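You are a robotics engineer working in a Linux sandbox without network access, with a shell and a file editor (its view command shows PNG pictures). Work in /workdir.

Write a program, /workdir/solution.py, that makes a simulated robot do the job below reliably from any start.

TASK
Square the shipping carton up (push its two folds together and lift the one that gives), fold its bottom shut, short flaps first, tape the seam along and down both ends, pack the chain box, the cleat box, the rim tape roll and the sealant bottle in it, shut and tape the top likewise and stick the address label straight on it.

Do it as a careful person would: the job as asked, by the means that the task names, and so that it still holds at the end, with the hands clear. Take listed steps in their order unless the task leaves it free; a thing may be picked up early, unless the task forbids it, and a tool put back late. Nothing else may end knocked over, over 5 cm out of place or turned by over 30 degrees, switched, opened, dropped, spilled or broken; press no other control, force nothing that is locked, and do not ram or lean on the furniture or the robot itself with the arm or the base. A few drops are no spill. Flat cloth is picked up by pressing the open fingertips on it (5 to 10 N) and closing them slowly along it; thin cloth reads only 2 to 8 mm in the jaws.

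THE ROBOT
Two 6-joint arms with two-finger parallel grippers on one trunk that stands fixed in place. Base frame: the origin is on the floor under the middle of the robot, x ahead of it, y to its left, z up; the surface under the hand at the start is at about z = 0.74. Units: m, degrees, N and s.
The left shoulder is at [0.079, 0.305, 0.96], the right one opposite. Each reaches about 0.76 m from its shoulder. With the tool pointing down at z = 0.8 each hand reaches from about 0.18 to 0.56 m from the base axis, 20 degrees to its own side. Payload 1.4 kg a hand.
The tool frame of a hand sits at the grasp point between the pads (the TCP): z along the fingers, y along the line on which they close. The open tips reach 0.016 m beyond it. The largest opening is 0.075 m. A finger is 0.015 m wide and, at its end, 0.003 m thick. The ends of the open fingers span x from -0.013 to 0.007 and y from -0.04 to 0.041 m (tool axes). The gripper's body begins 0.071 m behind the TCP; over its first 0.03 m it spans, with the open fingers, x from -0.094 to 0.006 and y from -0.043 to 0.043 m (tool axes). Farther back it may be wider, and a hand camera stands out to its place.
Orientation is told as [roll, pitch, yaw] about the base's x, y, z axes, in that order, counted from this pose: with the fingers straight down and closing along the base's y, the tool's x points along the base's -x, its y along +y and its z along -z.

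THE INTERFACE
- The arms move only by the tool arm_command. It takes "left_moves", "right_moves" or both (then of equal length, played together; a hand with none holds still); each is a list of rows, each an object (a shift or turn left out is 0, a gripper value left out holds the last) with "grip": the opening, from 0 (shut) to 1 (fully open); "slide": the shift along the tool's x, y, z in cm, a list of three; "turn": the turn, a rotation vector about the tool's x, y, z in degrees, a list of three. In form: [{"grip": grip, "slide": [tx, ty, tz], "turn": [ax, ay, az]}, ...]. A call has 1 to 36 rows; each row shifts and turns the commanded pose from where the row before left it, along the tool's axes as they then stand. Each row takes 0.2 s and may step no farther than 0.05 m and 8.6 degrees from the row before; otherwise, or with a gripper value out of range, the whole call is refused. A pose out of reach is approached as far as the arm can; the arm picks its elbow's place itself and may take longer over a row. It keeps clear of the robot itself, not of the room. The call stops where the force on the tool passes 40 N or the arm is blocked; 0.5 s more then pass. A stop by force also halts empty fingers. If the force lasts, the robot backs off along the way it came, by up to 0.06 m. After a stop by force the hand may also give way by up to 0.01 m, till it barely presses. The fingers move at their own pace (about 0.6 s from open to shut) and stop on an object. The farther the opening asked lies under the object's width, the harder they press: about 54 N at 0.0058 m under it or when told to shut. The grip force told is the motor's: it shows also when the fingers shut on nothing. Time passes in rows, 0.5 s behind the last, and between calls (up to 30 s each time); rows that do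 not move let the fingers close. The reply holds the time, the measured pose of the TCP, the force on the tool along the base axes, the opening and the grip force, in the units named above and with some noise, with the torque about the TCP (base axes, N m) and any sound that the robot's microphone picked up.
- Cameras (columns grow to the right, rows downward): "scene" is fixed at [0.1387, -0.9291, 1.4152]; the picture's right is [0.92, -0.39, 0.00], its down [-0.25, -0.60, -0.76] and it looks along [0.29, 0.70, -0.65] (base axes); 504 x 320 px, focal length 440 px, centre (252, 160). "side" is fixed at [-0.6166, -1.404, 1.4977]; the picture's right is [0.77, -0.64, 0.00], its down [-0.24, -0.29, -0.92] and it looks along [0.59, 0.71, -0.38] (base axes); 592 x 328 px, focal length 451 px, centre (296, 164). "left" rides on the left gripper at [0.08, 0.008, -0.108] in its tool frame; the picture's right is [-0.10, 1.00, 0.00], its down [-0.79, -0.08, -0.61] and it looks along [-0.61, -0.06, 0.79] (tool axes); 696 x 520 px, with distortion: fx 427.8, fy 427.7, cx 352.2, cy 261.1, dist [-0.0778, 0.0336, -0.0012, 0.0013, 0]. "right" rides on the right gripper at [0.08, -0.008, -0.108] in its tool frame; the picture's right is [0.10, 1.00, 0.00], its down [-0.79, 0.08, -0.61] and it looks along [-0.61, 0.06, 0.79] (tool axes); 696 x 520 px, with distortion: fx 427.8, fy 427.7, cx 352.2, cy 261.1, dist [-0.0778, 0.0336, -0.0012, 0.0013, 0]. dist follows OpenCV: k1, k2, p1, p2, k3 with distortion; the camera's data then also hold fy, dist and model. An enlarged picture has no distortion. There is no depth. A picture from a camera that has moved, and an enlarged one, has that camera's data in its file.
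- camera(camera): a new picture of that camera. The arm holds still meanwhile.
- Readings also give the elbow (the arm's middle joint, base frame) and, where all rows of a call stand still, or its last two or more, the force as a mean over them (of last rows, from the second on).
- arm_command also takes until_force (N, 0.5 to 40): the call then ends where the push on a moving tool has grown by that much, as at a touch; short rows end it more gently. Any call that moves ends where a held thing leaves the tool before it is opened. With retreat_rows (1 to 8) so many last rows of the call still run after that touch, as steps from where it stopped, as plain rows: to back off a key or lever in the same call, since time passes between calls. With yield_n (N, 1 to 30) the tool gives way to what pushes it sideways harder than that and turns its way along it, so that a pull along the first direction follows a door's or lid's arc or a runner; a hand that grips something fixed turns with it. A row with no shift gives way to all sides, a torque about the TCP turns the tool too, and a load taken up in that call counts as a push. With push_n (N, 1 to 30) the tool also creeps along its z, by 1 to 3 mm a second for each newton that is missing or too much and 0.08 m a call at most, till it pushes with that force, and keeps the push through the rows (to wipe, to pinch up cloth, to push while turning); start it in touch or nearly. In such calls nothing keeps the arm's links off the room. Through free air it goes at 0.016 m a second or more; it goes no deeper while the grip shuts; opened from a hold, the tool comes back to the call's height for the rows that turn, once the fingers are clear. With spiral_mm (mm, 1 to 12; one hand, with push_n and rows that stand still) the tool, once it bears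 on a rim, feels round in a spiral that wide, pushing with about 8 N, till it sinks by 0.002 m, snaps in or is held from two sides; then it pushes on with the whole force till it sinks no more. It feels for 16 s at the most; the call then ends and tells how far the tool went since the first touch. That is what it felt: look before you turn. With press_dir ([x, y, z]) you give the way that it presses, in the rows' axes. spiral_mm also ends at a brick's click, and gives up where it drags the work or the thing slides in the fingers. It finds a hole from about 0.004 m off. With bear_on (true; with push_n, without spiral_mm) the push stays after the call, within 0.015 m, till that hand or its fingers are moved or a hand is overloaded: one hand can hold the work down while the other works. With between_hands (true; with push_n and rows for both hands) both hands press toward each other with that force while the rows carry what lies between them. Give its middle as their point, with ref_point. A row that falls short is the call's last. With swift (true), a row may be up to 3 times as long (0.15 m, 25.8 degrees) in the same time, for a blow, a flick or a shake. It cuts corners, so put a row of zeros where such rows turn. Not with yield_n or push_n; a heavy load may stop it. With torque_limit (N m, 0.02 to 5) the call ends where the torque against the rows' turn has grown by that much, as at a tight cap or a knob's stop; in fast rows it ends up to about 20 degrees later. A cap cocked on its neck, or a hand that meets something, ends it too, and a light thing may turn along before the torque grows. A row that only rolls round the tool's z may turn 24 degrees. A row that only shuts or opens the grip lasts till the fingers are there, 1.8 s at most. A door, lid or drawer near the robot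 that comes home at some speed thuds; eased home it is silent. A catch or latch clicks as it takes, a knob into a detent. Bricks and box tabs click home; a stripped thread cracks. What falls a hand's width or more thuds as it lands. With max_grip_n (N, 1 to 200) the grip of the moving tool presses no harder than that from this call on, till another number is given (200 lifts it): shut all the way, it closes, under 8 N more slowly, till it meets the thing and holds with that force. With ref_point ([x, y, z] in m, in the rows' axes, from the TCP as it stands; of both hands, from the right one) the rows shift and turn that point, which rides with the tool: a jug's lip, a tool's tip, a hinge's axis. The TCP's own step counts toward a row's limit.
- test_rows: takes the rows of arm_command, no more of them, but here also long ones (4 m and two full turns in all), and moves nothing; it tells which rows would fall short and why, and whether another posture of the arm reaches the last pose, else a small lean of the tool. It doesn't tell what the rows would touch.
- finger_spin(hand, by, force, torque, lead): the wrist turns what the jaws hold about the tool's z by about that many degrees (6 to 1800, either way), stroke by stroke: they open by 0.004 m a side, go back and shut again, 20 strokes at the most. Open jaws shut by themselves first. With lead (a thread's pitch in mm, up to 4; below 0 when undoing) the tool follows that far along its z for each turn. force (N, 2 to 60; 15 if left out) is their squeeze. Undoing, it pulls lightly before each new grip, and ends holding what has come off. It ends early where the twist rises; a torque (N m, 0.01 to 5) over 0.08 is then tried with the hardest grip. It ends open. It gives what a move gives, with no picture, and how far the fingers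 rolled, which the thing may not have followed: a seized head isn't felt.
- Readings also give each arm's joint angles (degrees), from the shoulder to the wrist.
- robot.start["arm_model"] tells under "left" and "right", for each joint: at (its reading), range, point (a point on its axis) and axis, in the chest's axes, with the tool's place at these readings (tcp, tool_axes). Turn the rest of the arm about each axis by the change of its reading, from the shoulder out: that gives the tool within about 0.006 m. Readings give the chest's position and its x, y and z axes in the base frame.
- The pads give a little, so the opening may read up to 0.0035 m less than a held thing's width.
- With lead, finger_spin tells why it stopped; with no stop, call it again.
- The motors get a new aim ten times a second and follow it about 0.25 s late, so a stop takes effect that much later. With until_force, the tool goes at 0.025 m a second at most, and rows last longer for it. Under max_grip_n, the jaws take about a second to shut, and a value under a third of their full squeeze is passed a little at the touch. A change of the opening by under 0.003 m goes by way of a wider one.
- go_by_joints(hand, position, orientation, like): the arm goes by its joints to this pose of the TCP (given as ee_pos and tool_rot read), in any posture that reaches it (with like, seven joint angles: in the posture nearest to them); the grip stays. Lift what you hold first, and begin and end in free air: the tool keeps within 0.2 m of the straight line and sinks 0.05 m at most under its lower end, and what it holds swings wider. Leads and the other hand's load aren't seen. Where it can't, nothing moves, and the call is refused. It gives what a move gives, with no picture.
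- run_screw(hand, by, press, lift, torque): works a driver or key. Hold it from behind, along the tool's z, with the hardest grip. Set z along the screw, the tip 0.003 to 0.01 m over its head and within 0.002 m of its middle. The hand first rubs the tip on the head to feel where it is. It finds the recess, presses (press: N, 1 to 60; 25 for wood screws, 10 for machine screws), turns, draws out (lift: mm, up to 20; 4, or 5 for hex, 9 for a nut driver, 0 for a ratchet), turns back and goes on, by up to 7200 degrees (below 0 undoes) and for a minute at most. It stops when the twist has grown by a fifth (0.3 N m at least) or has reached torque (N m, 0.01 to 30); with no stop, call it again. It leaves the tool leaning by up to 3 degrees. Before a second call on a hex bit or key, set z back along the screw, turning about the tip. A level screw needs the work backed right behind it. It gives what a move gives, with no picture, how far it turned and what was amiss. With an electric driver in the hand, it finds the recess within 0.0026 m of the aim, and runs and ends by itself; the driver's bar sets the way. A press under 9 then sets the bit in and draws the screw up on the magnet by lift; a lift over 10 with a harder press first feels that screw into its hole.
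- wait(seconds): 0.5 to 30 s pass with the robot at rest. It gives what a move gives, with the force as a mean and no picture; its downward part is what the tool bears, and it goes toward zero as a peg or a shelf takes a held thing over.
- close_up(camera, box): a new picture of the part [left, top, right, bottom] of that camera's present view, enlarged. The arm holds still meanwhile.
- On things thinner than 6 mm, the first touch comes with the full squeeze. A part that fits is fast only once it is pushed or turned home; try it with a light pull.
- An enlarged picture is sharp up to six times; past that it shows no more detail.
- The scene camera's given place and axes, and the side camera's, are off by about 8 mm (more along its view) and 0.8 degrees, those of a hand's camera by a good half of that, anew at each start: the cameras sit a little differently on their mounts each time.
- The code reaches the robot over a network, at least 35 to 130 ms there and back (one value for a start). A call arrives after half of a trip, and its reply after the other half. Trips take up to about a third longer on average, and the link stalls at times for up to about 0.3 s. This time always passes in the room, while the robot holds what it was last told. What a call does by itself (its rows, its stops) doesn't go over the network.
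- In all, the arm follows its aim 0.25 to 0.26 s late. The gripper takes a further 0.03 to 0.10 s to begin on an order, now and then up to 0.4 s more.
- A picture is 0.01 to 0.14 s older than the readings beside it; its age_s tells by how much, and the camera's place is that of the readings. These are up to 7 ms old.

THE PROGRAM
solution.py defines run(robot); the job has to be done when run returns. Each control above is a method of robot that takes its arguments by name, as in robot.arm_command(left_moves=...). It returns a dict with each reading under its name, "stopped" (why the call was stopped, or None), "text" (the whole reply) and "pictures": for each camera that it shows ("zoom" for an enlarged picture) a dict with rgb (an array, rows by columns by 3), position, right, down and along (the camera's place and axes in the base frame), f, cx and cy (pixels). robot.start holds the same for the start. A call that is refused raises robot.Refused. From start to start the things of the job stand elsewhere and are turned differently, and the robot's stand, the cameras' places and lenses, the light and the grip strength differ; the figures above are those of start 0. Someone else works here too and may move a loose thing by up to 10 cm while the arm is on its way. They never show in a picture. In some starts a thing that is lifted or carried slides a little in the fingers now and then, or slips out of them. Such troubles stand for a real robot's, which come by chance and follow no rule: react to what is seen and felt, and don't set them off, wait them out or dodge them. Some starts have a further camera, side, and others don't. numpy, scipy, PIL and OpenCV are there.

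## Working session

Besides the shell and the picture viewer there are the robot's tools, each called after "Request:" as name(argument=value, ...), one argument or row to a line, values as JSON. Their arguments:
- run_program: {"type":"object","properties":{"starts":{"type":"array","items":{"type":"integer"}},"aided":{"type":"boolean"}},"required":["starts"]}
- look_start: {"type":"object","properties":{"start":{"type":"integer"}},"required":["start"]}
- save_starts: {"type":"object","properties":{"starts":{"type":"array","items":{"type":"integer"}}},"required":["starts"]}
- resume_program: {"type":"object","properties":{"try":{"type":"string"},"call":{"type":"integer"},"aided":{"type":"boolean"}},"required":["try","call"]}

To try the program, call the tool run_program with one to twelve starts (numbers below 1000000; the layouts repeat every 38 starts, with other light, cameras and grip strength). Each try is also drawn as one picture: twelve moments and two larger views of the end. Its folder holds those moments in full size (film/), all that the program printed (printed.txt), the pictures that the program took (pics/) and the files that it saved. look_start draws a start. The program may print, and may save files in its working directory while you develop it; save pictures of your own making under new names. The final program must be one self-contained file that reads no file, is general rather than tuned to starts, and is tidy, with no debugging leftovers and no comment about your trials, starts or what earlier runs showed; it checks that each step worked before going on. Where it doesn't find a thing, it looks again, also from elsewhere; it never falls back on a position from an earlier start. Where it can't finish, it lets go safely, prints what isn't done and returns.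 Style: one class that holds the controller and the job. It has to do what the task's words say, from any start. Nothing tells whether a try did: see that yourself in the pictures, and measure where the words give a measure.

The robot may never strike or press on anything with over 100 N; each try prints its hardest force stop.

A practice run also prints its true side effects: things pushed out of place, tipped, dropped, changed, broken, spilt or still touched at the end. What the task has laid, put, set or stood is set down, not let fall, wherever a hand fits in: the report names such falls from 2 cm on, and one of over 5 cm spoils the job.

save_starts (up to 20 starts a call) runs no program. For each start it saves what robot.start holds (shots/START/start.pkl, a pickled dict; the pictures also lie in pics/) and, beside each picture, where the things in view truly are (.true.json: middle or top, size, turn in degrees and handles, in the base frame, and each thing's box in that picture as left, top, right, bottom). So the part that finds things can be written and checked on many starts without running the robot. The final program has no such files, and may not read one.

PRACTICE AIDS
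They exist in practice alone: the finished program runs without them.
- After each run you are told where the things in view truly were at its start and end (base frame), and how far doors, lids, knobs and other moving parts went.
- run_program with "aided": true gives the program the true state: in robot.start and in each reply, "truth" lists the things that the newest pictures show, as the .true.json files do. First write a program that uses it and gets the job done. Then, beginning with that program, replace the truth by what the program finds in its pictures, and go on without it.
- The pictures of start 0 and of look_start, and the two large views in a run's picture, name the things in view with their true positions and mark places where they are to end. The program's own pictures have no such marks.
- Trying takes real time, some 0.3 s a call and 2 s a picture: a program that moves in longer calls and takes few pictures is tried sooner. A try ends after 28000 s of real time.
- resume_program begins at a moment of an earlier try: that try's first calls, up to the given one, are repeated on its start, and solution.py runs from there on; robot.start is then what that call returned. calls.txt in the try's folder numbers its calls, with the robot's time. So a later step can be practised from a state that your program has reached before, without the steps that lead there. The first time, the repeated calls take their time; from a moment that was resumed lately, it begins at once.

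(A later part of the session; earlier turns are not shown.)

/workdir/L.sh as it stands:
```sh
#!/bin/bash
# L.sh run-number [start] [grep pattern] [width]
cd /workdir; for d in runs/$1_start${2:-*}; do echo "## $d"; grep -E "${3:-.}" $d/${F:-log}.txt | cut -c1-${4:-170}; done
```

Request:
run_program(
  starts=[15,29,23,4,28,16,24,31],
  aided=true,
)

```text
start 15: the program ran to its end; ended at 307 s after 140 calls; force stops 0; side effects: none; picture: runs/068_start15/film.png
truly, at the start (base frame, m): shipping carton middle [0.473, -0.178, 0.742], turned -61.0 degrees; chain box middle [0.462, 0.095, 0.754], turned 161.0 degrees; shipping carton inside top [0.432, -0.201, 0.818], turned -61.0 degrees; cleat box middle [0.535, 0.202, 0.753], turned 124.0 degrees; rim tape roll middle [0.592, 0.025, 0.753], turned -159.0 degrees; sealant bottle middle [0.426, 0.014, 0.777], turned -99.0 degrees; address label middle [0.69, 0.113, 0.815], turned -87.0 degrees; shipping carton left bottom flap middle [0.382, -0.194, 0.748], turned to 0.0 degrees (shut 90.0, open 0.0); shipping carton front bottom flap middle [0.394, -0.223, 0.742], turned to 0.0 degrees (shut 90.0, open 0.0); shipping carton left wall middle [0.459, -0.152, 0.748], turned to 2.0 degrees (shut 90.0, open 0.0); pad pin middle [0.515, 0.349, 0.766], turned 14.0 degrees; shipping carton left top flap middle [0.535, -0.109, 0.748], turned to 0.0 degrees (shut 90.0, open 0.0); shipping carton back bottom flap middle [0.467, -0.353, 0.751], turned to 0.0 degrees (shut 90.0, open 0.0); shipping carton front top flap middle [0.553, -0.133, 0.742], turned to 0.0 degrees (shut 90.0, open 0.0); pin board middle [0.55, 0.345, 0.754], turned -90.0 degrees; transport wedge middle [0.585,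 0.344, 0.779], turned -90.0 degrees
truly, at the end (base frame, m): shipping carton middle [0.45, -0.129, 0.742], turned -63.0 degrees; chain box middle [0.45, 0.119, 0.754], turned -180.0 degrees; shipping carton inside top [0.408, -0.151, 0.818], turned -63.0 degrees; cleat box middle [0.535, 0.202, 0.753], turned 124.0 degrees; rim tape roll middle [0.592, 0.025, 0.753], turned -159.0 degrees; sealant bottle middle [0.426, 0.201, 0.777], turned -69.0 degrees; address label middle [0.69, 0.113, 0.815], turned -87.0 degrees; shipping carton left wall middle [0.436, -0.103, 0.748], turned to 2.0 degrees (shut 90.0, open 0.0); shipping carton left bottom flap middle [0.358, -0.143, 0.748], turned to 0.0 degrees (shut 90.0, open 0.0); shipping carton left top flap middle [0.513, -0.063, 0.748], turned to 0.0 degrees (shut 90.0, open 0.0); shipping carton front bottom flap middle [0.368, -0.171, 0.742], turned to 0.0 degrees (shut 90.0, open 0.0); shipping carton front top flap middle [0.531, -0.087, 0.742], turned to 0.0 degrees (shut 90.0, open 0.0); shipping carton back wall middle [0.518, -0.263, 0.751], turned to 178.0 degrees (shut 90.0, open 0.0); shipping carton back bottom flap middle [0.437, -0.305, 0.751], turned to 0.0 degrees (shut 90.0, open 0.0); shipping carton back top flap middle [0.6, -0.221, 0.751], turned to 0.0 degrees (shut 90.0, open 0.0); shipping carton right wall middle [0.532, -0.29, 0.744], turned to 2.0 degrees (shut 90.0, open 0.0)
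truly, parts that move: shipping carton left bottom flap turns from 90 (shut) to 0 (open) degrees: 0 at the start, 0 to 0 on the way, 0 at the end; shipping carton front bottom flap turns from 90 (shut) to 0 (open) degrees: 0 at the start, 0 to 0 on the way, 0 at the end; shipping carton left wall turns from 90 (shut) to 0 (open) degrees: 2 at the start, 2 to 2 on the way, 2 at the end; shipping carton left top flap turns from 90 (shut) to 0 (open) degrees: 0 at the start, 0 to 0 on the way, 0 at the end; shipping carton back bottom flap turns from 90 (shut) to 0 (open) degrees: 0 at the start, 0 to 0 on the way, 0 at the end; shipping carton front top flap turns from 90 (shut) to 0 (open) degrees: 0 at the start, 0 to 0 on the way, 0 at the end; shipping carton back wall turns from 90 (shut) to 0 (open) degrees: 178 at the start, 178 to 178 on the way, 178 at the end; shipping carton right bottom flap turns from 90 (shut) to 0 (open) degrees: -0 at the start, -0 to -0 on the way, -0 at the end

start 29: the program ran to its end; ended at 642 s after 298 calls; force stops 1, the hardest at 40 N; side effects: none; picture: runs/068_start29/film.png
truly, at the start (base frame, m): shipping carton middle [0.492, -0.177, 0.742], turned -74.0 degrees; chain box middle [0.492, 0.205, 0.754], turned 108.0 degrees; shipping carton inside top [0.447, -0.19, 0.818], turned -74.0 degrees; cleat box middle [0.515, 0.052, 0.753], turned -18.0 degrees; rim tape roll middle [0.652, -0.03, 0.753], turned -148.0 degrees; sealant bottle middle [0.466, -0.021, 0.777], turned 73.0 degrees; address label middle [0.705, 0.097, 0.815], turned -58.0 degrees; shipping carton left bottom flap middle [0.4, -0.172, 0.748], turned to 0.0 degrees (shut 90.0, open 0.0); shipping carton front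 bottom flap middle [0.405, -0.202, 0.742], turned to 0.0 degrees (shut 90.0, open 0.0); shipping carton left wall middle [0.484, -0.148, 0.748], turned to 2.0 degrees (shut 90.0, open 0.0); pad pin middle [0.515, 0.349, 0.766], turned 14.0 degrees; shipping carton back bottom flap middle [0.447, -0.346, 0.751], turned to 0.0 degrees (shut 90.0, open 0.0); shipping carton left top flap middle [0.568, -0.123, 0.748], turned to 0.0 degrees (shut 90.0, open 0.0); pin board middle [0.55, 0.345, 0.754], turned -90.0 degrees; shipping carton front top flap middle [0.58, -0.151, 0.742], turned to 0.0 degrees (shut 90.0, open 0.0); transport wedge middle [0.585, 0.344, 0.779], turned -90.0 degrees
truly, at the end (base frame, m): shipping carton middle [0.449, 0.054, 0.742], turned -111.0 degrees; chain box middle [0.498, 0.233, 0.754], turned 116.0 degrees; shipping carton inside top [0.405, 0.071, 0.818], turned -111.0 degrees; cleat box middle [0.58, 0.166, 0.753], turned -17.0 degrees; rim tape roll middle [0.652, -0.03, 0.753], turned -148.0 degrees; sealant bottle middle [0.441, 0.242, 0.757], turned -177.0 degrees; address label middle [0.705, 0.097, 0.815], turned -58.0 degrees
truly, parts that move: shipping carton left bottom flap turns from 90 (shut) to 0 (open) degrees: 0 at the start, 0 to 0 on the way, 0 at the end; shipping carton front bottom flap turns from 90 (shut) to 0 (open) degrees: 0 at the start, 0 to 0.1 on the way, 0.1 at the end; shipping carton left wall turns from 90 (shut) to 0 (open) degrees: 2 at the start, 2 to 135 on the way, 91.9 at the end; shipping carton back bottom flap turns from 90 (shut) to 0 (open) degrees: 0 at the start, 0 to 0 on the way, 0 at the end; shipping carton left top flap turns from 90 (shut) to 0 (open) degrees: 0 at the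 start, 0 to 1 on the way, 1 at the end; shipping carton front top flap turns from 90 (shut) to 0 (open) degrees: 0 at the start, 0 to 0.3 on the way, 0.3 at the end; shipping carton right bottom flap turns from 90 (shut) to 0 (open) degrees: -0 at the start, -0 to -0 on the way, 0 at the end; shipping carton back wall turns from 90 (shut) to 0 (open) degrees: 178 at the start, 45 to 178 on the way, 88.1 at the end

start 23: the program ran to its end; ended at 1922 s after 871 calls; force stops 1, the hardest at 40 N; side effects: cleat box was let fall 3 cm into its place; picture: runs/068_start23/film.png
truly, at the start (base frame, m): shipping carton middle [0.465, -0.115, 0.742], turned -90.0 degrees; chain box middle [0.407, 0.277, 0.754], turned 17.0 degrees; shipping carton inside top [0.418, -0.115, 0.818], turned -90.0 degrees; cleat box middle [0.291, 0.105, 0.753], turned 88.0 degrees; rim tape roll middle [0.548, 0.022, 0.753], turned -80.0 degrees; sealant bottle middle [0.297, -0.045, 0.777], turned -79.0 degrees; address label middle [0.54, 0.16, 0.815], turned -90.0 degrees; shipping carton left bottom flap middle [0.378, -0.085, 0.748], turned to 0.0 degrees (shut 90.0, open 0.0); shipping carton front bottom flap middle [0.374, -0.115, 0.742], turned to 0.0 degrees (shut 90.0, open 0.0); pad pin middle [0.415, 0.399, 0.766], turned 14.0 degrees; shipping carton back bottom flap middle [0.374, -0.265, 0.751], turned to 0.0 degrees (shut 90.0, open 0.0); shipping carton left wall middle [0.465, -0.085, 0.748], turned to 2.0 degrees (shut 90.0, open 0.0); transport wedge middle [0.485, 0.394, 0.779], turned -90.0 degrees; pin board middle [0.45, 0.395, 0.754], turned -90.0 degrees; shipping carton back wall middle [0.465, -0.265, 0.751], turned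 to 178.0 degrees (shut 90.0, open 0.0); shipping carton right wall middle [0.465, -0.295, 0.744], turned to 2.0 degrees (shut 90.0, open 0.0)
truly, at the end (base frame, m): shipping carton middle [0.466, -0.097, 0.795], turned -46.0 degrees; chain box middle [0.404, -0.112, 0.761], turned 119.0 degrees; shipping carton inside top [0.411, -0.15, 0.748], turned -46.0 degrees; cleat box middle [0.457, -0.192, 0.76], turned 128.0 degrees; rim tape roll middle [0.354, -0.152, 0.761], turned 14.0 degrees; sealant bottle middle [0.384, -0.202, 0.78], turned -22.0 degrees; address label middle [0.54, 0.16, 0.815], turned -90.0 degrees
truly, parts that move: shipping carton left bottom flap turns from 90 (shut) to 0 (open) degrees: 0 at the start, 0 to 154.2 on the way, 89.7 at the end; shipping carton front bottom flap turns from 90 (shut) to 0 (open) degrees: 0 at the start, -3 to 90.4 on the way, 90 at the end; shipping carton back bottom flap turns from 90 (shut) to 0 (open) degrees: 0 at the start, -22.9 to 90.4 on the way, 90 at the end; shipping carton left wall turns from 90 (shut) to 0 (open) degrees: 2 at the start, 2 to 135 on the way, 87.4 at the end; shipping carton back wall turns from 90 (shut) to 0 (open) degrees: 178 at the start, 45 to 178 on the way, 92.6 at the end; shipping carton right wall turns from 90 (shut) to 0 (open) degrees: 2 at the start, 2 to 135 on the way, 87.4 at the end; shipping carton left top flap turns from 90 (shut) to 0 (open) degrees: 0 at the start, -0.2 to 154 on the way, 93.1 at the end; shipping carton front top flap turns from 90 (shut) to 0 (open) degrees: 0 at the start, -20.5 to 90.4 on the way, 90.4 at the end

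start 4: the program ran to its end; ended at 1054 s after 513 calls; force stops 0; side effects: none; picture: runs/068_start4/film.png
truly, at the start (base frame, m): shipping carton middle [0.466, -0.256, 0.742], turned -96.0 degrees; chain box middle [0.427, 0.093, 0.754], turned -120.0 degrees; shipping carton inside top [0.419, -0.251, 0.818], turned -96.0 degrees; cleat box middle [0.46, -0.063, 0.753], turned -124.0 degrees; rim tape roll middle [0.303, 0.089, 0.753], turned 104.0 degrees; sealant bottle middle [0.296, -0.052, 0.777], turned 23.0 degrees; address label middle [0.558, -0.011, 0.815], turned -94.0 degrees; shipping carton front bottom flap middle [0.375, -0.246, 0.742], turned to 0.0 degrees (shut 90.0, open 0.0); shipping carton left bottom flap middle [0.382, -0.217, 0.748], turned to 0.0 degrees (shut 90.0, open 0.0); shipping carton back bottom flap middle [0.36, -0.395, 0.751], turned to 0.0 degrees (shut 90.0, open 0.0); shipping carton right bottom flap middle [0.36, -0.426, 0.744], turned to -0.0 degrees (shut 90.0, open 0.0); shipping carton left wall middle [0.469, -0.226, 0.748], turned to 2.0 degrees (shut 90.0, open 0.0); shipping carton back wall middle [0.45, -0.405, 0.751], turned to 178.0 degrees (shut 90.0, open 0.0); pad pin middle [0.415, 0.248, 0.766], turned 14.0 degrees; pad board middle [0.45, 0.515, 0.752], turned -90.0 degrees; shipping carton right wall middle [0.447, -0.435, 0.744], turned to 2.0 degrees (shut 90.0, open 0.0)
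truly, at the end (base frame, m): shipping carton middle [0.378, -0.216, 0.869], turned -38.0 degrees; chain box middle [0.443, 0.127, 0.754], turned -179.0 degrees; shipping carton inside top [0.425, -0.155, 0.916], turned -38.0 degrees; cleat box middle [0.278, 0.264, 0.753], turned -89.0 degrees; rim tape roll middle [0.303, 0.089, 0.753], turned 104.0 degrees; sealant bottle middle [0.301, 0.184, 0.777], turned 53.0 degrees; address label middle [0.558, -0.011, 0.815], turned -94.0 degrees
truly, parts that move: shipping carton front bottom flap turns from 90 (shut) to 0 (open) degrees: 0 at the start, 0 to 90.4 on the way, 90.3 at the end; shipping carton left bottom flap turns from 90 (shut) to 0 (open) degrees: 0 at the start, 0 to 155.4 on the way, 93.6 at the end; shipping carton back bottom flap turns from 90 (shut) to 0 (open) degrees: 0 at the start, -27.5 to 90.4 on the way, 90.4 at the end; shipping carton right bottom flap turns from 90 (shut) to 0 (open) degrees: -0 at the start, -0 to 153.1 on the way, 92.4 at the end; shipping carton left wall turns from 90 (shut) to 0 (open) degrees: 2 at the start, 2 to 135 on the way, 87.5 at the end; shipping carton back wall turns from 90 (shut) to 0 (open) degrees: 178 at the start, 45 to 178 on the way, 92.5 at the end; shipping carton right wall turns from 90 (shut) to 0 (open) degrees: 2 at the start, 2 to 135 on the way, 87.5 at the end; shipping carton left top flap turns from 90 (shut) to 0 (open) degrees: 0 at the start, 0 to 1.3 on the way, 1.1 at the end

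start 28: the program ran to its end; ended at 813 s after 370 calls; force stops 0; side effects: none; picture: runs/068_start28/film.png
truly, at the start (base frame, m): shipping carton middle [0.545, -0.236, 0.742], turned -89.0 degrees; chain box middle [0.402, 0.056, 0.754], turned 172.0 degrees; shipping carton inside top [0.498, -0.237, 0.818], turned -89.0 degrees; cleat box middle [0.419, -0.091, 0.753], turned 130.0 degrees; rim tape roll middle [0.575, -0.066, 0.753], turned 72.0 degrees; sealant bottle middle [0.36, -0.168, 0.777], turned 173.0 degrees; address label middle [0.525, 0.09, 0.815], turned -78.0 degrees; shipping carton front bottom flap middle [0.453, -0.237, 0.742], turned to 0.0 degrees (shut 90.0, open 0.0); shipping carton left bottom flap middle [0.457, -0.207, 0.748], turned to 0.0 degrees (shut 90.0, open 0.0); pad pin middle [0.465, 0.298, 0.766], turned 14.0 degrees; shipping carton back bottom flap middle [0.455, -0.387, 0.751], turned to 0.0 degrees (shut 90.0, open 0.0); shipping carton right bottom flap middle [0.459, -0.417, 0.744], turned to -0.0 degrees (shut 90.0, open 0.0); transport wedge middle [0.535, 0.294, 0.779], turned -90.0 degrees; pin board middle [0.5, 0.295, 0.754], turned -90.0 degrees; pad board middle [0.5, 0.565, 0.752], turned -90.0 degrees; shipping carton left wall middle [0.544, -0.206, 0.748], turned to 2.0 degrees (shut 90.0, open 0.0)
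truly, at the end (base frame, m): shipping carton middle [0.357, -0.224, 0.869], turned -42.0 degrees; chain box middle [0.376, 0.383, 0.754], turned -150.0 degrees; shipping carton inside top [0.409, -0.167, 0.916], turned -42.0 degrees; cleat box middle [0.337, -0.338, 0.753], turned 121.0 degrees; rim tape roll middle [0.332, 0.262, 0.753], turned 162.0 degrees; sealant bottle middle [0.332, 0.158, 0.777], turned -147.0 degrees; address label middle [0.525, 0.09, 0.815], turned -78.0 degrees; shipping carton front bottom flap middle [0.378, -0.202, 0.945], turned to 53.3 degrees (shut 90.0, open 0.0); shipping carton left bottom flap middle [0.359, -0.124, 0.916], turned to 93.4 degrees (shut 90.0, open 0.0); shipping carton right bottom flap middle [0.463, -0.215, 0.916], turned to 93.2 degrees (shut 90.0, open 0.0); shipping carton back bottom flap middle [0.445, -0.138, 0.945], turned to 53.3 degrees (shut 90.0, open 0.0); shipping carton left wall middle [0.332, -0.098, 0.869], turned to 87.4 degrees (shut 90.0, open 0.0); shipping carton front top flap middle [0.357, -0.224, 0.778], turned to 1.2 degrees (shut 90.0, open 0.0); shipping carton right wall middle [0.49, -0.242, 0.869], turned to 87.4 degrees (shut 90.0, open 0.0); shipping carton back wall middle [0.465, -0.115, 0.869], turned to 92.6 degrees (shut 90.0, open 0.0); shipping carton left top flap middle [0.332, -0.098, 0.782], turned to -0.0 degrees (shut 90.0, open 0.0)
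truly, parts that move: shipping carton front bottom flap turns from 90 (shut) to 0 (open) degrees: 0 at the start, -2.7 to 90.4 on the way, 53.3 at the end; shipping carton left bottom flap turns from 90 (shut) to 0 (open) degrees: 0 at the start, 0 to 154.6 on the way, 93.4 at the end; shipping carton back bottom flap turns from 90 (shut) to 0 (open) degrees: 0 at the start, -19.5 to 90.4 on the way, 53.3 at the end; shipping carton right bottom flap turns from 90 (shut) to 0 (open) degrees: -0 at the start, -0 to 154.1 on the way, 93.2 at the end; shipping carton left wall turns from 90 (shut) to 0 (open) degrees: 2 at the start, 2 to 135 on the way, 87.4 at the end; shipping carton back wall turns from 90 (shut) to 0 (open) degrees: 178 at the start, 45 to 178 on the way, 92.6 at the end; shipping carton right wall turns from 90 (shut) to 0 (open) degrees: 2 at the start, 2 to 135 on the way, 87.4 at the end; shipping carton left top flap turns from 90 (shut) to 0 (open) degrees: 0 at the start, 0 to 0 on the way, -0 at the end

start 16: the program ran to its end; ended at 1723 s after 831 calls; force stops 0; side effects: chain box was let fall 3 cm into its place; rim tape roll was let fall 3 cm into its place; picture: runs/068_start16/film.png
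truly, at the start (base frame, m): shipping carton middle [0.483, -0.189, 0.742], turned -74.0 degrees; chain box middle [0.405, 0.199, 0.754], turned 168.0 degrees; shipping carton inside top [0.438, -0.202, 0.818], turned -74.0 degrees; cleat box middle [0.417, -0.002, 0.753], turned 84.0 degrees; rim tape roll middle [0.339, -0.06, 0.753], turned 107.0 degrees; sealant bottle middle [0.502, -0.018, 0.777], turned -53.0 degrees; address label middle [0.639, 0.088, 0.815], turned -62.0 degrees; shipping carton left bottom flap middle [0.391, -0.184, 0.748], turned to 0.0 degrees (shut 90.0, open 0.0); shipping carton front bottom flap middle [0.395, -0.214, 0.742], turned to 0.0 degrees (shut 90.0, open 0.0); shipping carton back bottom flap middle [0.436, -0.358, 0.751], turned to 0.0 degrees (shut 90.0, open 0.0); pad pin middle [0.465, 0.349, 0.766], turned 14.0 degrees; shipping carton left wall middle [0.475, -0.16, 0.748], turned to 2.0 degrees (shut 90.0, open 0.0); shipping carton right bottom flap middle [0.447, -0.386, 0.744], turned to -0.0 degrees (shut 90.0, open 0.0); shipping carton back wall middle [0.524, -0.334, 0.751], turned to 178.0 degrees (shut 90.0, open 0.0); transport wedge middle [0.535, 0.344, 0.779], turned -90.0 degrees; pin board middle [0.5, 0.345, 0.754], turned -90.0 degrees
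truly, at the end (base frame, m): shipping carton middle [0.46, -0.103, 0.795], turned -45.0 degrees; chain box middle [0.4, -0.117, 0.761], turned -60.0 degrees; shipping carton inside top [0.405, -0.157, 0.748], turned -45.0 degrees; cleat box middle [0.455, -0.193, 0.76], turned -49.0 degrees; rim tape roll middle [0.351, -0.155, 0.761], turned -65.0 degrees; sealant bottle middle [0.386, -0.202, 0.78], turned 21.0 degrees; address label middle [0.639, 0.088, 0.815], turned -62.0 degrees
truly, parts that move: shipping carton left bottom flap turns from 90 (shut) to 0 (open) degrees: 0 at the start, 0 to 155.2 on the way, 89.7 at the end; shipping carton front bottom flap turns from 90 (shut) to 0 (open) degrees: 0 at the start, 0 to 90.4 on the way, 90 at the end; shipping carton back bottom flap turns from 90 (shut) to 0 (open) degrees: 0 at the start, -22.9 to 90.4 on the way, 90 at the end; shipping carton left wall turns from 90 (shut) to 0 (open) degrees: 2 at the start, 2 to 135 on the way, 87.4 at the end; shipping carton right bottom flap turns from 90 (shut) to 0 (open) degrees: -0 at the start, -0 to 153 on the way, 89.7 at the end; shipping carton back wall turns from 90 (shut) to 0 (open) degrees: 178 at the start, 45 to 178 on the way, 92.6 at the end; shipping carton right wall turns from 90 (shut) to 0 (open) degrees: 2 at the start, 2 to 135 on the way, 87.4 at the end; shipping carton left top flap turns from 90 (shut) to 0 (open) degrees: 0 at the start, -0.2 to 154.2 on the way, 93.7 at the end

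start 24: the program ran to its end; ended at 1161 s after 558 calls; force stops 1, the hardest at 40 N; side effects: none; picture: runs/068_start24/film.png
truly, at the start (base frame, m): shipping carton middle [0.426, -0.168, 0.742], turned -96.0 degrees; chain box middle [0.337, 0.178, 0.754], turned 16.0 degrees; shipping carton inside top [0.379, -0.163, 0.818], turned -96.0 degrees; cleat box middle [0.427, 0.009, 0.753], turned 27.0 degrees; rim tape roll middle [0.33, 0.013, 0.753], turned 147.0 degrees; sealant bottle middle [0.274, -0.069, 0.777], turned 41.0 degrees; address label middle [0.526, 0.061, 0.815], turned -95.0 degrees; shipping carton left bottom flap middle [0.342, -0.129, 0.748], turned to 0.0 degrees (shut 90.0, open 0.0); shipping carton front bottom flap middle [0.335, -0.158, 0.742], turned to 0.0 degrees (shut 90.0, open 0.0); shipping carton left wall middle [0.429, -0.138, 0.748], turned to 2.0 degrees (shut 90.0, open 0.0); shipping carton back bottom flap middle [0.319, -0.307, 0.751], turned to 0.0 degrees (shut 90.0, open 0.0); shipping carton right bottom flap middle [0.319, -0.337, 0.744], turned to -0.0 degrees (shut 90.0, open 0.0); shipping carton back wall middle [0.409, -0.317, 0.751], turned to 178.0 degrees (shut 90.0, open 0.0); shipping carton left top flap middle [0.516, -0.148, 0.748], turned to 0.0 degrees (shut 90.0, open 0.0); shipping carton right wall middle [0.406, -0.347, 0.744], turned to 2.0 degrees (shut 90.0, open 0.0); shipping carton front top flap middle [0.517, -0.179, 0.742], turned to 0.0 degrees (shut 90.0, open 0.0)
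truly, at the end (base frame, m): shipping carton middle [0.339, -0.204, 0.869], turned -51.0 degrees; chain box middle [0.337, 0.178, 0.754], turned 16.0 degrees; shipping carton inside top [0.398, -0.155, 0.916], turned -51.0 degrees; cleat box middle [0.464, 0.178, 0.753], turned -180.0 degrees; rim tape roll middle [0.286, 0.061, 0.753], turned 162.0 degrees; sealant bottle middle [0.288, 0.259, 0.777], turned 41.0 degrees; address label middle [0.526, 0.061, 0.815], turned -95.0 degrees
truly, parts that move: shipping carton left bottom flap turns from 90 (shut) to 0 (open) degrees: 0 at the start, 0 to 154.9 on the way, 93.5 at the end; shipping carton front bottom flap turns from 90 (shut) to 0 (open) degrees: 0 at the start, 0 to 90.4 on the way, 90.2 at the end; shipping carton left wall turns from 90 (shut) to 0 (open) degrees: 2 at the start, 2 to 135 on the way, 87.4 at the end; shipping carton back bottom flap turns from 90 (shut) to 0 (open) degrees: 0 at the start, -22 to 90.4 on the way, 90.4 at the end; shipping carton right bottom flap turns from 90 (shut) to 0 (open) degrees: -0 at the start, -0 to 153.7 on the way, 92.8 at the end; shipping carton back wall turns from 90 (shut) to 0 (open) degrees: 178 at the start, 45 to 178 on the way, 92.6 at the end; shipping carton left top flap turns from 90 (shut) to 0 (open) degrees: 0 at the start, 0 to 0.2 on the way, 0.1 at the end; shipping carton right wall turns from 90 (shut) to 0 (open) degrees: 2 at the start, 2 to 135 on the way, 87.4 at the end

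start 31: the program ran to its end; ended at 1758 s after 808 calls; force stops 0; side effects: chain box was let fall 3 cm into its place; cleat box was let fall 3 cm into its place; rim tape roll was let fall 5 cm into its place; picture: runs/068_start31/film.png
truly, at the start (base frame, m): shipping carton middle [0.382, -0.18, 0.742], turned -90.0 degrees; chain box middle [0.472, 0.119, 0.754], turned 58.0 degrees; shipping carton inside top [0.335, -0.181, 0.818], turned -90.0 degrees; cleat box middle [0.363, -0.003, 0.753], turned -13.0 degrees; rim tape roll middle [0.372, 0.189, 0.753], turned -20.0 degrees; sealant bottle middle [0.458, -0.011, 0.777], turned 137.0 degrees; address label middle [0.62, 0.003, 0.815], turned -86.0 degrees; shipping carton front bottom flap middle [0.291, -0.181, 0.742], turned to 0.0 degrees (shut 90.0, open 0.0); shipping carton left bottom flap middle [0.295, -0.151, 0.748], turned to 0.0 degrees (shut 90.0, open 0.0); shipping carton back bottom flap middle [0.292, -0.331, 0.751], turned to 0.0 degrees (shut 90.0, open 0.0); shipping carton left wall middle [0.382, -0.15, 0.748], turned to 2.0 degrees (shut 90.0, open 0.0); shipping carton back wall middle [0.384, -0.33, 0.751], turned to 178.0 degrees (shut 90.0, open 0.0); shipping carton right bottom flap middle [0.296, -0.361, 0.744], turned to -0.0 degrees (shut 90.0, open 0.0); shipping carton right wall middle [0.384, -0.36, 0.744], turned to 2.0 degrees (shut 90.0, open 0.0); shipping carton left top flap middle [0.47, -0.149, 0.748], turned to 0.0 degrees (shut 90.0, open 0.0); shipping carton front top flap middle [0.474, -0.18, 0.742], turned to 0.0 degrees (shut 90.0, open 0.0)
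truly, at the end (base frame, m): shipping carton middle [0.437, -0.144, 0.795], turned -49.0 degrees; chain box middle [0.371, -0.153, 0.761], turned -62.0 degrees; shipping carton inside top [0.379, -0.194, 0.748], turned -49.0 degrees; cleat box middle [0.424, -0.237, 0.76], turned -55.0 degrees; rim tape roll middle [0.309, -0.184, 0.761], turned 83.0 degrees; sealant bottle middle [0.333, -0.229, 0.78], turned -92.0 degrees; address label middle [0.414, -0.174, 0.85], turned -138.0 degrees
truly, parts that move: shipping carton front bottom flap turns from 90 (shut) to 0 (open) degrees: 0 at the start, -2.1 to 90.4 on the way, 90 at the end; shipping carton left bottom flap turns from 90 (shut) to 0 (open) degrees: 0 at the start, 0 to 151.3 on the way, 89.7 at the end; shipping carton back bottom flap turns from 90 (shut) to 0 (open) degrees: 0 at the start, -23.2 to 90.4 on the way, 90 at the end; shipping carton left wall turns from 90 (shut) to 0 (open) degrees: 2 at the start, 2 to 135 on the way, 87.5 at the end; shipping carton back wall turns from 90 (shut) to 0 (open) degrees: 178 at the start, 45 to 178 on the way, 92.5 at the end; shipping carton right bottom flap turns from 90 (shut) to 0 (open) degrees: -0 at the start, -0 to 153.4 on the way, 89.7 at the end; shipping carton right wall turns from 90 (shut) to 0 (open) degrees: 2 at the start, 2 to 135 on the way, 87.5 at the end; shipping carton left top flap turns from 90 (shut) to 0 (open) degrees: 0 at the start, -1.3 to 153.8 on the way, 93 at the end
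```

```bash
cd /workdir && ./L.sh 068 '*' 'TROUBLE|Trying|MISSED|finished|Error|LET_GO|Not done|gave|packed|   tape|resync' 150 | sed "s/'//g; s/move:[0-9]*, command:[0-9]*//"
```

```text
## runs/068_start15
   !! TROUBLE [square:1109, open_up:1056, travel:612, ]
Trying to square the carton up: the arms stopped: out of reach
   !! LET_GO the arms stopped: out of reach [let_go:1558, shift:522, go:518, ]
   !! TROUBLE [square:1102, look_for:887, peer:853, travel:612, ]
Trying to square the carton up: the arms stopped: out of reach
   !! LET_GO the arms stopped: out of reach [let_go:1558, shift:522, go:518, ]
   resync left None
   resync right None
   !! TROUBLE [square:1109, open_up:1056, travel:612, ]
Trying to square the carton up: the arms stopped: out of reach
   !! LET_GO the arms stopped: out of reach [let_go:1558, shift:522, go:518, ]
gave up
finished t 306 real 363 cpu 48 mem 191
## runs/068_start16
   !! TROUBLE [square:1109, open_up:1082]
Trying to square the carton up: the carton does not open
   !! TROUBLE [square:1109, open_up:1076]
Trying to square the carton up: a fingertip has slipped over its fold
   tape [24 23 23 21 19 16 16 17 17 19 21 22  7 12 25 25] [3 3 3 3 3 3 3 3 3 3 3 3 1 1 2 2]
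   !! TROUBLE [fold_short_flaps:1212, fold:1196]
Trying to fold the short top flaps: a flap does not give
   !! TROUBLE [fold_short_flaps:1212, fold:1196]
Trying to fold the short top flaps: a flap does not give
   !! TROUBLE [fold_short_flaps:1212, fold:1196]
Trying to fold the short top flaps: a flap does not give
gave up
finished t 1723 real 2049 cpu 102 mem 191
## runs/068_start23
   !! TROUBLE [square:1109, open_up:1058, ]
Trying to square the carton up: the arms stopped: stopped in row 7 (left hand): the force on the tool passed its limit at 40 N (the readings are from 
   resync left None
   resync right None
   !! TROUBLE [square:1109, open_up:1076]
Trying to square the carton up: a fingertip has slipped over its fold
   tape [26 27 27 26 25 26 25 25 25 29 28 28  0  0 27 28] [2 2 2 2 4 2 2 2 2 1 1 1 0 0 1 1]
   !! TROUBLE [tape:1447, roll:1432]
Trying to tape the top: the tape gun is caught
   !! TROUBLE [tape:1447, roll:1432]
Trying to tape the top: the tape gun is caught
   !! TROUBLE [tape:1447, roll:1432]
Trying to tape the top: the tape gun is caught
gave up
finished t 1922 real 2282 cpu 104 mem 201
## runs/068_start24
   !! TROUBLE [square:1109, open_up:1058, ]
Trying to square the carton up: the arms stopped: stopped in row 7 (left hand): the force on the tool passed its limit at 40 N (the readings are from 
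   resync left None
   resync right None
   !! TROUBLE [square:1109, open_up:1082]
Trying to square the carton up: the carton does not open
   !! TROUBLE [tape:1458, roll:1432]
Trying to tape the bottom: the tape gun is caught
   !! TROUBLE [tape:1447, roll:1436]
Trying to tape the bottom: the tape has torn
   !! TROUBLE [tape:1458, roll:1432]
Trying to tape the bottom: the tape gun is caught
gave up
finished t 1161 real 1267 cpu 77 mem 202
## runs/068_start28
   !! TROUBLE [clear:1332, set_aside:1314, carry:1266, glance:899]
Trying to make room: the chain box is not where it was
   resync right stopped (right hand): the held thing left the tool; the commanded pose is now the measured one
   !! TROUBLE [tape:1447, roll:1432]
Trying to tape the bottom: the tape gun is caught
   resync left None
KeyError: tape gun
finished t 813 real 747 cpu 67 mem 192
## runs/068_start29
   !! TROUBLE [clear:1332, set_aside:1314, carry:1278, go:518, ]
Trying to make room: the arms stopped: stopped in row 4 (left hand): the held thing left the tool; the commanded pose is now the measured one
   resync left None
   resync right None
   !! TROUBLE [square:1109, open_up:1058, ]
Trying to square the carton up: the arms stopped: stopped in row 7 (left hand): the force on the tool passed its limit at 40 N (the readings are from 
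   resync left None
   resync right None
   !! TROUBLE [stand_up:1136, travel:608]
Trying to stand it on its head: the right arm cannot reach far enough
   !! TROUBLE [stand_up:1136, travel:608]
Trying to stand it on its head: the right arm cannot reach far enough
   !! TROUBLE [stand_up:1136, travel:608]
Trying to stand it on its head: the right arm cannot reach far enough
gave up
finished t 642 real 627 cpu 56 mem 201
## runs/068_start31
   tape [25 25 25 25 24 23 21 28 28 28 27 28  0  0 22 22] [2 2 2 2 2 2 2 1 1 1 1 1 0 0 1 1]
   !! TROUBLE [pack:1350, carry:1266, glance:899]
Trying to pack the chain box: the chain box is not where it was
   tape [23 23 24 24 24 24 24 24 25 25 24 23 11  9  0  0] [4 3 3 3 3 3 4 2 2 2 3 3 1 1 0 0]
The carton is packed, taped and labelled.
finished t 1758 real 2170 cpu 100 mem 202
## runs/068_start4
   !! TROUBLE [clear:1332, set_aside:1314, carry:1279, travel:612, ]
Trying to make room: the arms stopped: stopped in row 3 (left hand): the held thing left the tool; the commanded pose is now the measured one
   resync left None
   resync right None
   !! TROUBLE [clear:1332, set_aside:1314, carry:1281, shift:522, go:518, ]
Trying to make room: the arms stopped: stopped in row 4 (left hand): the held thing left the tool; the commanded pose is now the measured one
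   resync left None
   resync right None
   !! TROUBLE [square:1109, open_up:1076]
Trying to square the carton up: a fingertip has slipped over its fold
   !! TROUBLE [tape:1458, roll:1432]
Trying to tape the bottom: the tape gun is caught
   !! TROUBLE [tape:1458, roll:1432]
Trying to tape the bottom: the tape gun is caught
   !! TROUBLE [tape:1441, take_gun:1381, go:518, ]
Trying to tape the bottom: the arms stopped: stopped in row 7 (right hand): the held thing left the tool; the commanded pose is now the measured one
   resync left None
   resync right None
gave up
finished t 1054 real 1218 cpu 73 mem 191
```

```bash
cd /workdir && T(){ sed -n "/== $2 /,/== $(($2+1)) /p" runs/068_start$1/trace.txt | sed 's/open_up://; s/^   //' | cut -c1-${3:-170}; }; echo 15; T 15 2 250 | head -22; echo 23; T 23 2 | head -40; sed -n 1052,1078p job.py
```

```text
15
== 2 square the carton up [call 93, t 227, real 298, cpu 42]
[99] found flat carton 4v 0.98/710 u0.2 [467 -181 741] -61  err [0 1 -1] 0.2
[101] nudge:1031 |r [595 -409 776] e[-1 2 2] a1 F[1 0 -1]
[102] nudge:1032 |r [599 -411 749] e[3 0 5] a0 F[0 0 -1]
[103] nudge:1033 |r [596 -411 745] e[0 0 1] a0 F[0 0 -1]
[104] nudge:1034 |r [562 -361 764] e[-5 -2 -10] a1 F[0 0 1]
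[111] found flat carton 4v 0.94/813 u0.2 [444 -133 741] -63  err [-1 -1 -1] 0.3
!! TROUBLE ['square:1109', '1056', 'travel:612', 'move:497', 'command:503']
[114] at |l [431 23 759] e[0 0 0] a0 F[-1 0 1] |r [310 -30 961] e[0 0 0] a0 F[0 -1 0] w75
     fB=0 lB=0 bT=0 fT=0 lT=0 rT=-0 bW=178 lW=2 ([450, -129, 742], -63.0, 0)
Trying to square the carton up: the arms stopped: out of reach
[115] let_go:1546 |l [435 26 760] e[4 3 1] a2 F[-1 0 0] |r [310 -28 962] e[0 2 1] a1 F[0 -1 0] w75
[116] let_go:1558 |l [417 40 788] e[6 5 -4] a2 F[-4 1 5]
[117] let_go:1558 |l [412 40 827] e[2 6 -5] a2 F[-3 0 2]
!! LET_GO the arms stopped: out of reach ['let_go:1558', 'shift:522', 'go:518', 'move:497', 'command:503']
!! TROUBLE ['square:1102', 'look_for:887', 'peer:853', 'travel:612', 'move:497', 'command:503']
[121] at |l [413 40 830] e[0 0 0] a0 F[-1 0 1] |r [310 -28 961] e[0 0 0] a0 F[0 0 1] w75
     fB=0 lB=0 bT=0 fT=0 lT=0 bW=178 lW=2 ([450, -129, 742], -63.0, 0)
Trying to square the carton up: the arms stopped: out of reach
[122] let_go:1546 |l [413 41 831] e[0 1 1] a0 F[0 0 0] |r [309 -28 961] e[0 0 0] a0 F[0 0 0] w75
!! LET_GO the arms stopped: out of reach ['let_go:1558', 'shift:522', 'go:518', 'move:497', 'command:503']
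resync left None
23
== 2 square the carton up [call 92, t 237, real 295, cpu 43]
[98] found flat carton 4v 1.00/618 u0.2 [454 -118 740] -90  err [0 1 -2] -0.2
[100] 1056 |l [456 -2 776] e[2 1 3] a0 F[1 -1 -2] 
[102] 1056 |r [451 -383 780] e[-2 0 2] a0 F[1 0 -1] r2
[106] check_unmoved flat carton 4v 0.97/323 u0.3 [454 -120 740] -90  err [0 0 -2] 0.2
!! TROUBLE ['square:1109', '1058', 'move:497', 'command:503']
[108] at |l [450 -7 741] e[0 0 0] a0 F[1 0 0] |r [453 -385 781] e[0 0 0] a0 F[-1 1 1]
     bB=0 fB=0 lB=0 rB=-0 lT=0 bW=178 lW=2 rW=2 ([465, -115, 742], -90.0, 0)
Trying to square the carton up: the arms stopped: stopped in row 7 (left hand): the force on the tool passed its limit at 40 N (the readings are from after the stop); the
[109] let_go:1546 |l [450 -7 741] e[0 0 0] a0 F[0 0 0] |r [458 -391 781] e[5 -7 0] a2 F[-1 1 1]
[110] let_go:1558 |l [430 17 764] e[-5 2 -8] a2 F[-1 1 3]
[111] let_go:1558 |l [428 18 802] e[-7 3 -10] a2 F[0 1 2]
[112] let_go:1558 |l [429 18 842] e[-6 3 -10] a2 F[0 1 2]
[113] let_go:1558 |r [443 -412 810] e[6 -6 -1] a2 F[-2 0 2]
[114] let_go:1558 |r [439 -410 849] e[2 -4 -2] a2 F[-2 0 2]
[115] let_go:1558 |r [438 -409 888] e[2 -3 -4] a2 F[-2 0 2]
resync left None
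resync right None
[129] found flat carton 4v 0.91/639 u0.2 [454 -118 741] -90  err [-1 1 -1] -0.1
[131] 1056 |l [454 -4 775] e[0 -1 2] a0 F[0 0 -1] r2
[133] 1056 |r [454 -383 781] e[1 0 1] a1 F[0 0 0] r2
[137] check_unmoved flat carton 4v 0.88/328 u0.4 [454 -120 741] -90  err [-1 0 -1] 0.0
[138] 1058 |l [449 -7 742] e[-5 5 -1] a1 F[2 -3 -6] r2
[139] 1064 |r [448 -384 742] e[-5 0 -1] a1 F[1 1 -3] r2
[140] 1067 |r [450 -377 745] e[-3 1 -3] a1 F[0 0 1] r2
[141] 1068 |r [454 -379 749] e[0 -1 0] a0 F[0 0 1] r2
[142] 1072 |l [449 -6 742] e[-5 7 0] a1 F[3 -4 -7] |r [455 -371 751] e[2 -2 2] a1 F[1 1 0] r2
[143] 1072 |l [449 -7 742] e[-5 0 0] a1 F[2 -3 -5] |r [452 -363 752] e[-1 8 4] a2 F[0 1 0] r2
[144] 1072 |l [438 -21 744] e[-16 -13 2] a4 F[2 -5 -5] |r [445 -332 755] e[-9 30 6] a6 F[-1 0 1] r2
!! TROUBLE ['square:1109', '1076']
[144] at |l [438 -21 744] e[-16 -13 2] a4 F[2 -5 -5] |r [445 -332 755] e[-9 30 6] a6 F[-1 0 1]
     bB=0 lB=0 rB=-0 bT=0 lT=0 rT=-0 bW=178 lW=2 rW=2 ([462, -118, 742], -87.0, 0)
Trying to square the carton up: a fingertip has slipped over its fold
[145] let_go:1546 |l [438 -20 742] e[0 0 -2] a0 F[0 1 1] |r [443 -330 755] e[-1 1 0] a0 F[0 0 0]
[146] let_go:1558 |l [423 1 773] e[-1 -2 -2] a0 F[-1 2 2]
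[147] let_go:1558 |l [422 3 811] e[-2 0 -3] a0 F[-1 1 2]
[148] let_go:1558 |l [423 3 851] e[-1 0 -3] a0 F[-1 1 1]
[149] let_go:1558 |r [427 -356 781] e[0 1 -1] a0 F[0 0 0]
[150] let_go:1558 |r [426 -354 820] e[-2 3 -2] a1 F[-1 -1 1]
[151] let_go:1558 |r [426 -355 860] e[-2 2 -2] a1 F[0 -1 1]
        along, first, hardest = heading(flat[3]), flat[6], min(17.5 + self.failures, 20)
        leans, backs, ups = self.fold_leans(flat, self.obstacles('flat carton'))[1], dict.fromkeys(HANDS, 0.), dict.fromkeys(HANDS, 0.)
        for hand in HANDS:
            self.work_with(hand, CORNER * [1, -SIDE[hand], 1])
            self.travel(hand, *tip(hand, first, NONE, 0.01, 0.03)[:2], grip=0)
        self.check_unmoved('flat carton')
        self.move({'left': [tip('left', 2, NONE, 0.002, 0.008), tip('left', 2, -Z * 3, 0.002)]}, step=0.005)
        if rise('left') > 0.008:
            raise Trouble('the left hand does not get down to its fold')
        ups['left'] = rise('left')
        if first < 10:
            lowest = 0.006 * abs(tip('right')[1][2, 1]) - 0.009
            self.move({'right': [tip('right', 2, NONE, 0.01, 0.003), tip('right', 2, -Z * 2.5, 0.01, lowest)]}, step=0.005)
            ups['right'] = rise('right')
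        ups['right'] += self.random.uniform(-0.0015, 0.0015) * bool(self.failures)
        self.go('right', *tip('right', first, NONE, 0.005))
        self.settle('right', 0.001)
        lift, backs['right'] = self.goal['right'][2] * Z, -0.004
        forces = {8: hardest, 16: hardest - 1, 25: 15, 36: 12, 48: 9.5, 64: 7, 80: 5.5, 95: 5}
        for share in (0, 0.1, 0.3, 0.6, 1):
            shut = push(first, share * np.interp(first, list(forces), list(forces.values())), 0.002)
            for hand in HANDS:
                backs[hand] -= 0.001 + np.clip((self.pose(hand)[0] - self.goal[hand][0]) @ along * SIDE[hand], -0.01, 0.01)
            if first < 10 and shut < 0.34:
                raise Trouble('a fingertip has slipped over its fold')
        for angle in (angle for angle in forces if angle > first):
            span = push(angle, forces[angle])
```

```bash
cd /workdir && T(){ sed -n "/== $2 /,/== $(($2+1)) /p" runs/068_start$1/trace.txt | sed 's/open_up://; s/^   //' | grep -v let_go: | cut -c1-${3:-150}; }; echo 16; T 16 2 | grep -E '106[48]|1072|1078|TROU|found' | sed -E 's/\|l \[[0-9]+ -?[0-9]+ ([0-9]+)\] e\[[^]]*\] a[0-9]+ F\[[^]]*\]/l\1/' | head -48; echo 29; T 29 2 | grep -E '10[789][0-9]|found' | tail -52 | sed -E 's/\|l \[[0-9]+ -?[0-9]+ ([0-9]+)\] e\[[^]]*\] a[0-9]+ F\[[^]]*\]/l\1/' | head -30
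```

```text
16
[126] found flat carton 4v 0.98/682 u0.2 [480 -193 741] -74  err [0 2 -1] -0.4
[140] found flat carton 4v 0.99/651 u0.2 [468 -139 740] -75  err [0 0 -2] -0.3
[150] 1064 |r [531 -396 747] e[-5 -1 3] a1 F[1 1 -3] r2
[152] 1068 |r [535 -390 754] e[1 1 2] a1 F[0 0 0] r2
[153] 1068 |r [537 -390 754] e[2 1 2] a1 F[0 0 0] r2
[154] 1068 |r [536 -391 754] e[2 -1 2] a1 F[0 0 0] r2
[155] 1072 l742 |r [529 -384 750] e[-3 -2 -2] a0 F[0 1 0] r2
[156] 1072 l742 |r [526 -375 749] e[-6 7 -3] a2 F[0 1 0] r2
[157] 1072 l741 |r [527 -375 750] e[-3 -2 -1] a0 F[0 6 -1] r2
[158] 1072 l740 |r [527 -376 751] e[-3 -3 -1] a0 F[-2 11 -1] r2
[159] 1072 l740 |r [529 -377 754] e[-1 -3 2] a1 F[-4 18 -1] r2
[160] 1078 l740 |r [528 -377 761] e[-2 -2 -6] a1 F[-5 17 0] r2
[161] 1078 l740 |r [527 -376 782] e[-2 -5 -6] a1 F[-4 17 -1] r2
[162] 1078 l740 |r [527 -372 804] e[0 -10 -6] a2 F[-4 16 -2] r2
[163] 1078 l740 |r [529 -364 834] e[5 -16 -1] a4 F[-3 13 -3] r2
[164] 1078 l740 |r [531 -353 862] e[13 -25 3] a6 F[-3 12 -4] r2
!! TROUBLE ['square:1109', '1082']
[185] found flat carton 4v 0.96/655 u0.2 [466 -126 741] -76  err [-1 2 -1] 0.0
[195] 1064 |r [528 -384 747] e[-3 -1 3] a0 F[1 1 -3] r2
[197] 1068 |r [528 -376 753] e[-1 2 0] a1 F[0 0 1] r2
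[198] 1068 |r [530 -377 755] e[0 1 2] a1 F[0 0 0] r2
[199] 1068 |r [530 -378 754] e[1 0 1] a1 F[0 0 0] r2
[200] 1072 l742 |r [525 -371 755] e[-2 -2 2] a1 F[0 1 0] r2
[201] 1072 l742 |r [522 -362 757] e[-5 7 4] a2 F[0 1 0] r2
[202] 1072 l741 |r [524 -361 758] e[-1 -1 5] a1 F[-1 6 -1] r2
[203] 1072 l761 |r [496 -296 767] e[-29 64 14] a15 F[-1 -1 1] r2
!! TROUBLE ['square:1109', '1076']
[222] found flat carton 4v 0.96/689 u0.2 [464 -142 741] -72  err [-1 2 -1] -0.2
[234] found flat carton 4v 0.96/707 u0.2 [458 -118 740] -73  err [0 1 -2] -0.1
[244] 1064 |r [531 -370 747] e[-4 1 3] a1 F[1 0 -2] r2
[246] 1068 |r [533 -367 753] e[-1 -1 0] a0 F[1 0 1] r2
[247] 1068 |r [535 -367 755] e[1 -1 1] a1 F[0 0 0] r2
[248] 1068 |r [533 -366 755] e[0 1 2] a1 F[0 0 0] r2
[249] 1072 l742 |r [529 -360 753] e[-2 -2 0] a1 F[0 1 0] r2
[250] 1072 l742 |r [525 -353 753] e[-6 5 0] a2 F[0 1 0] r2
[251] 1072 l741 |r [527 -353 755] e[-2 -2 1] a1 F[-1 6 -1] r2
[252] 1072 l740 |r [528 -353 756] e[-1 -2 3] a1 F[-3 12 -1] r2
[253] 1072 l738 |r [530 -356 759] e[1 -4 6] a1 F[-5 20 -1] r3
[254] 1078 l739 |r [528 -356 765] e[-2 -2 -4] a1 F[-6 19 0] r5
[255] 1078 l738 |r [526 -352 789] e[-3 -3 0] a0 F[-5 19 -2] r14
[256] 1078 l739 |r [521 -343 813] e[-5 -1 2] a1 F[-3 15 -3] r25
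[257] 1078 l740 |r [515 -311 858] e[-7 17 22] a6 F[-2 10 -7] r46
[258] 1078 l740 |r [510 -289 875] e[-6 19 15] a6 F[-1 7 -6] r57
[259] 1078 l741 |r [500 -256 891] e[-6 19 8] a5 F[-1 3 -4] r72
[260] 1078 l741 |r [488 -220 898] e[-6 17 2] a4 F[-1 2 -3] r87
[261] 1078 l742 |r [476 -186 896] e[-7 13 -2] a4 F[-1 1 -2] r101
[278] found flat carton 4v 0.95/850 u0.2 [465 -104 739] -73  err [1 2 -3] 0.1
29
[124] found flat carton 4v 0.94/694 u0.2 [494 -179 741] -74  err [0 1 -1] 0.2
[136] found flat carton 4v 0.99/679 u0.2 [490 -158 741] -75  err [-1 0 -1] -0.4
[148] found flat carton 4v 0.92/639 u0.2 [484 -135 742] -77  err [-1 -1 0] -0.6
[179] found flat carton 4v 0.87/660 u0.2 [484 -134 741] -76  err [-1 0 -1] -0.4
[194] 1072 l742 |r [543 -380 751] e[0 -2 -2] a0 F[0 0 0] r2
[195] 1072 l742 |r [541 -371 755] e[-3 8 2] a2 F[0 1 0] r2
[196] 1072 l742 |r [542 -369 754] e[1 0 1] a2 F[-1 5 -1] r2
[197] 1072 l741 |r [542 -370 756] e[1 -2 4] a2 F[-3 11 -2] r2
[198] 1072 l740 |r [548 -371 761] e[7 -2 8] a2 F[-5 18 -2] r3
[199] 1078 l740 |r [547 -370 769] e[5 0 1] a1 F[-6 17 -1] r7
[200] 1078 l740 |r [544 -367 789] e[3 -1 0] a1 F[-5 17 -2] r14
[201] 1078 l740 |r [541 -357 814] e[2 1 3] a1 F[-4 14 -3] r25
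[202] 1078 l741 |r [537 -333 850] e[2 11 14] a4 F[-2 10 -5] r42
[203] 1078 l741 |r [531 -307 872] e[1 16 13] a5 F[-2 7 -5] r55
[204] 1078 l741 |r [523 -272 891] e[1 18 8] a5 F[-2 3 -4] r71
[205] 1078 l741 |r [510 -234 899] e[-2 17 3] a4 F[-1 2 -3] r86
[206] 1078 l741 |r [499 -197 898] e[-5 16 0] a4 F[-1 1 -3] r102
[207] 1086 l742 |r [496 -184 896] e[-2 8 0] a2 F[0 0 -9] r107
[208] 1087 l849 r108
[211] 1089 |r [460 -128 835] e[-22 -5 -22] a5 F[1 1 -2] r130
[212] 1091 |r [460 -115 825] e[-18 -5 -16] a4 F[1 1 -2] r117
[213] 1091 |r [461 -105 812] e[-15 -5 -14] a4 F[1 2 -3] r110
[214] 1091 |r [460 -97 796] e[-14 -5 -13] a3 F[1 1 -3] r104
[216] 1095 |r [494 -202 888] e[-6 -1 -10] a2 F[-1 0 2] r80
[217] 1096 |r [501 -211 935] e[-3 2 -5] a0 F[-1 -1 2] r80
[226] found flat carton 4v 0.96/533 u0.2 [454 -1 740] -92  err [0 -2 -2] 0.1
[238] 1072 l747 |r [448 -132 887] e[-2 -4 -3] a1 F[0 0 0] r80
[239] 1072 l747 |r [447 -131 884] e[-3 0 -6] a1 F[0 0 1] r80
[240] 1072 l746 |r [446 -129 885] e[-4 2 -6] a1 F[0 1 0] r80
[241] 1072 l746 |r [444 -119 885] e[-6 9 -6] a2 F[0 1 0] r85
```

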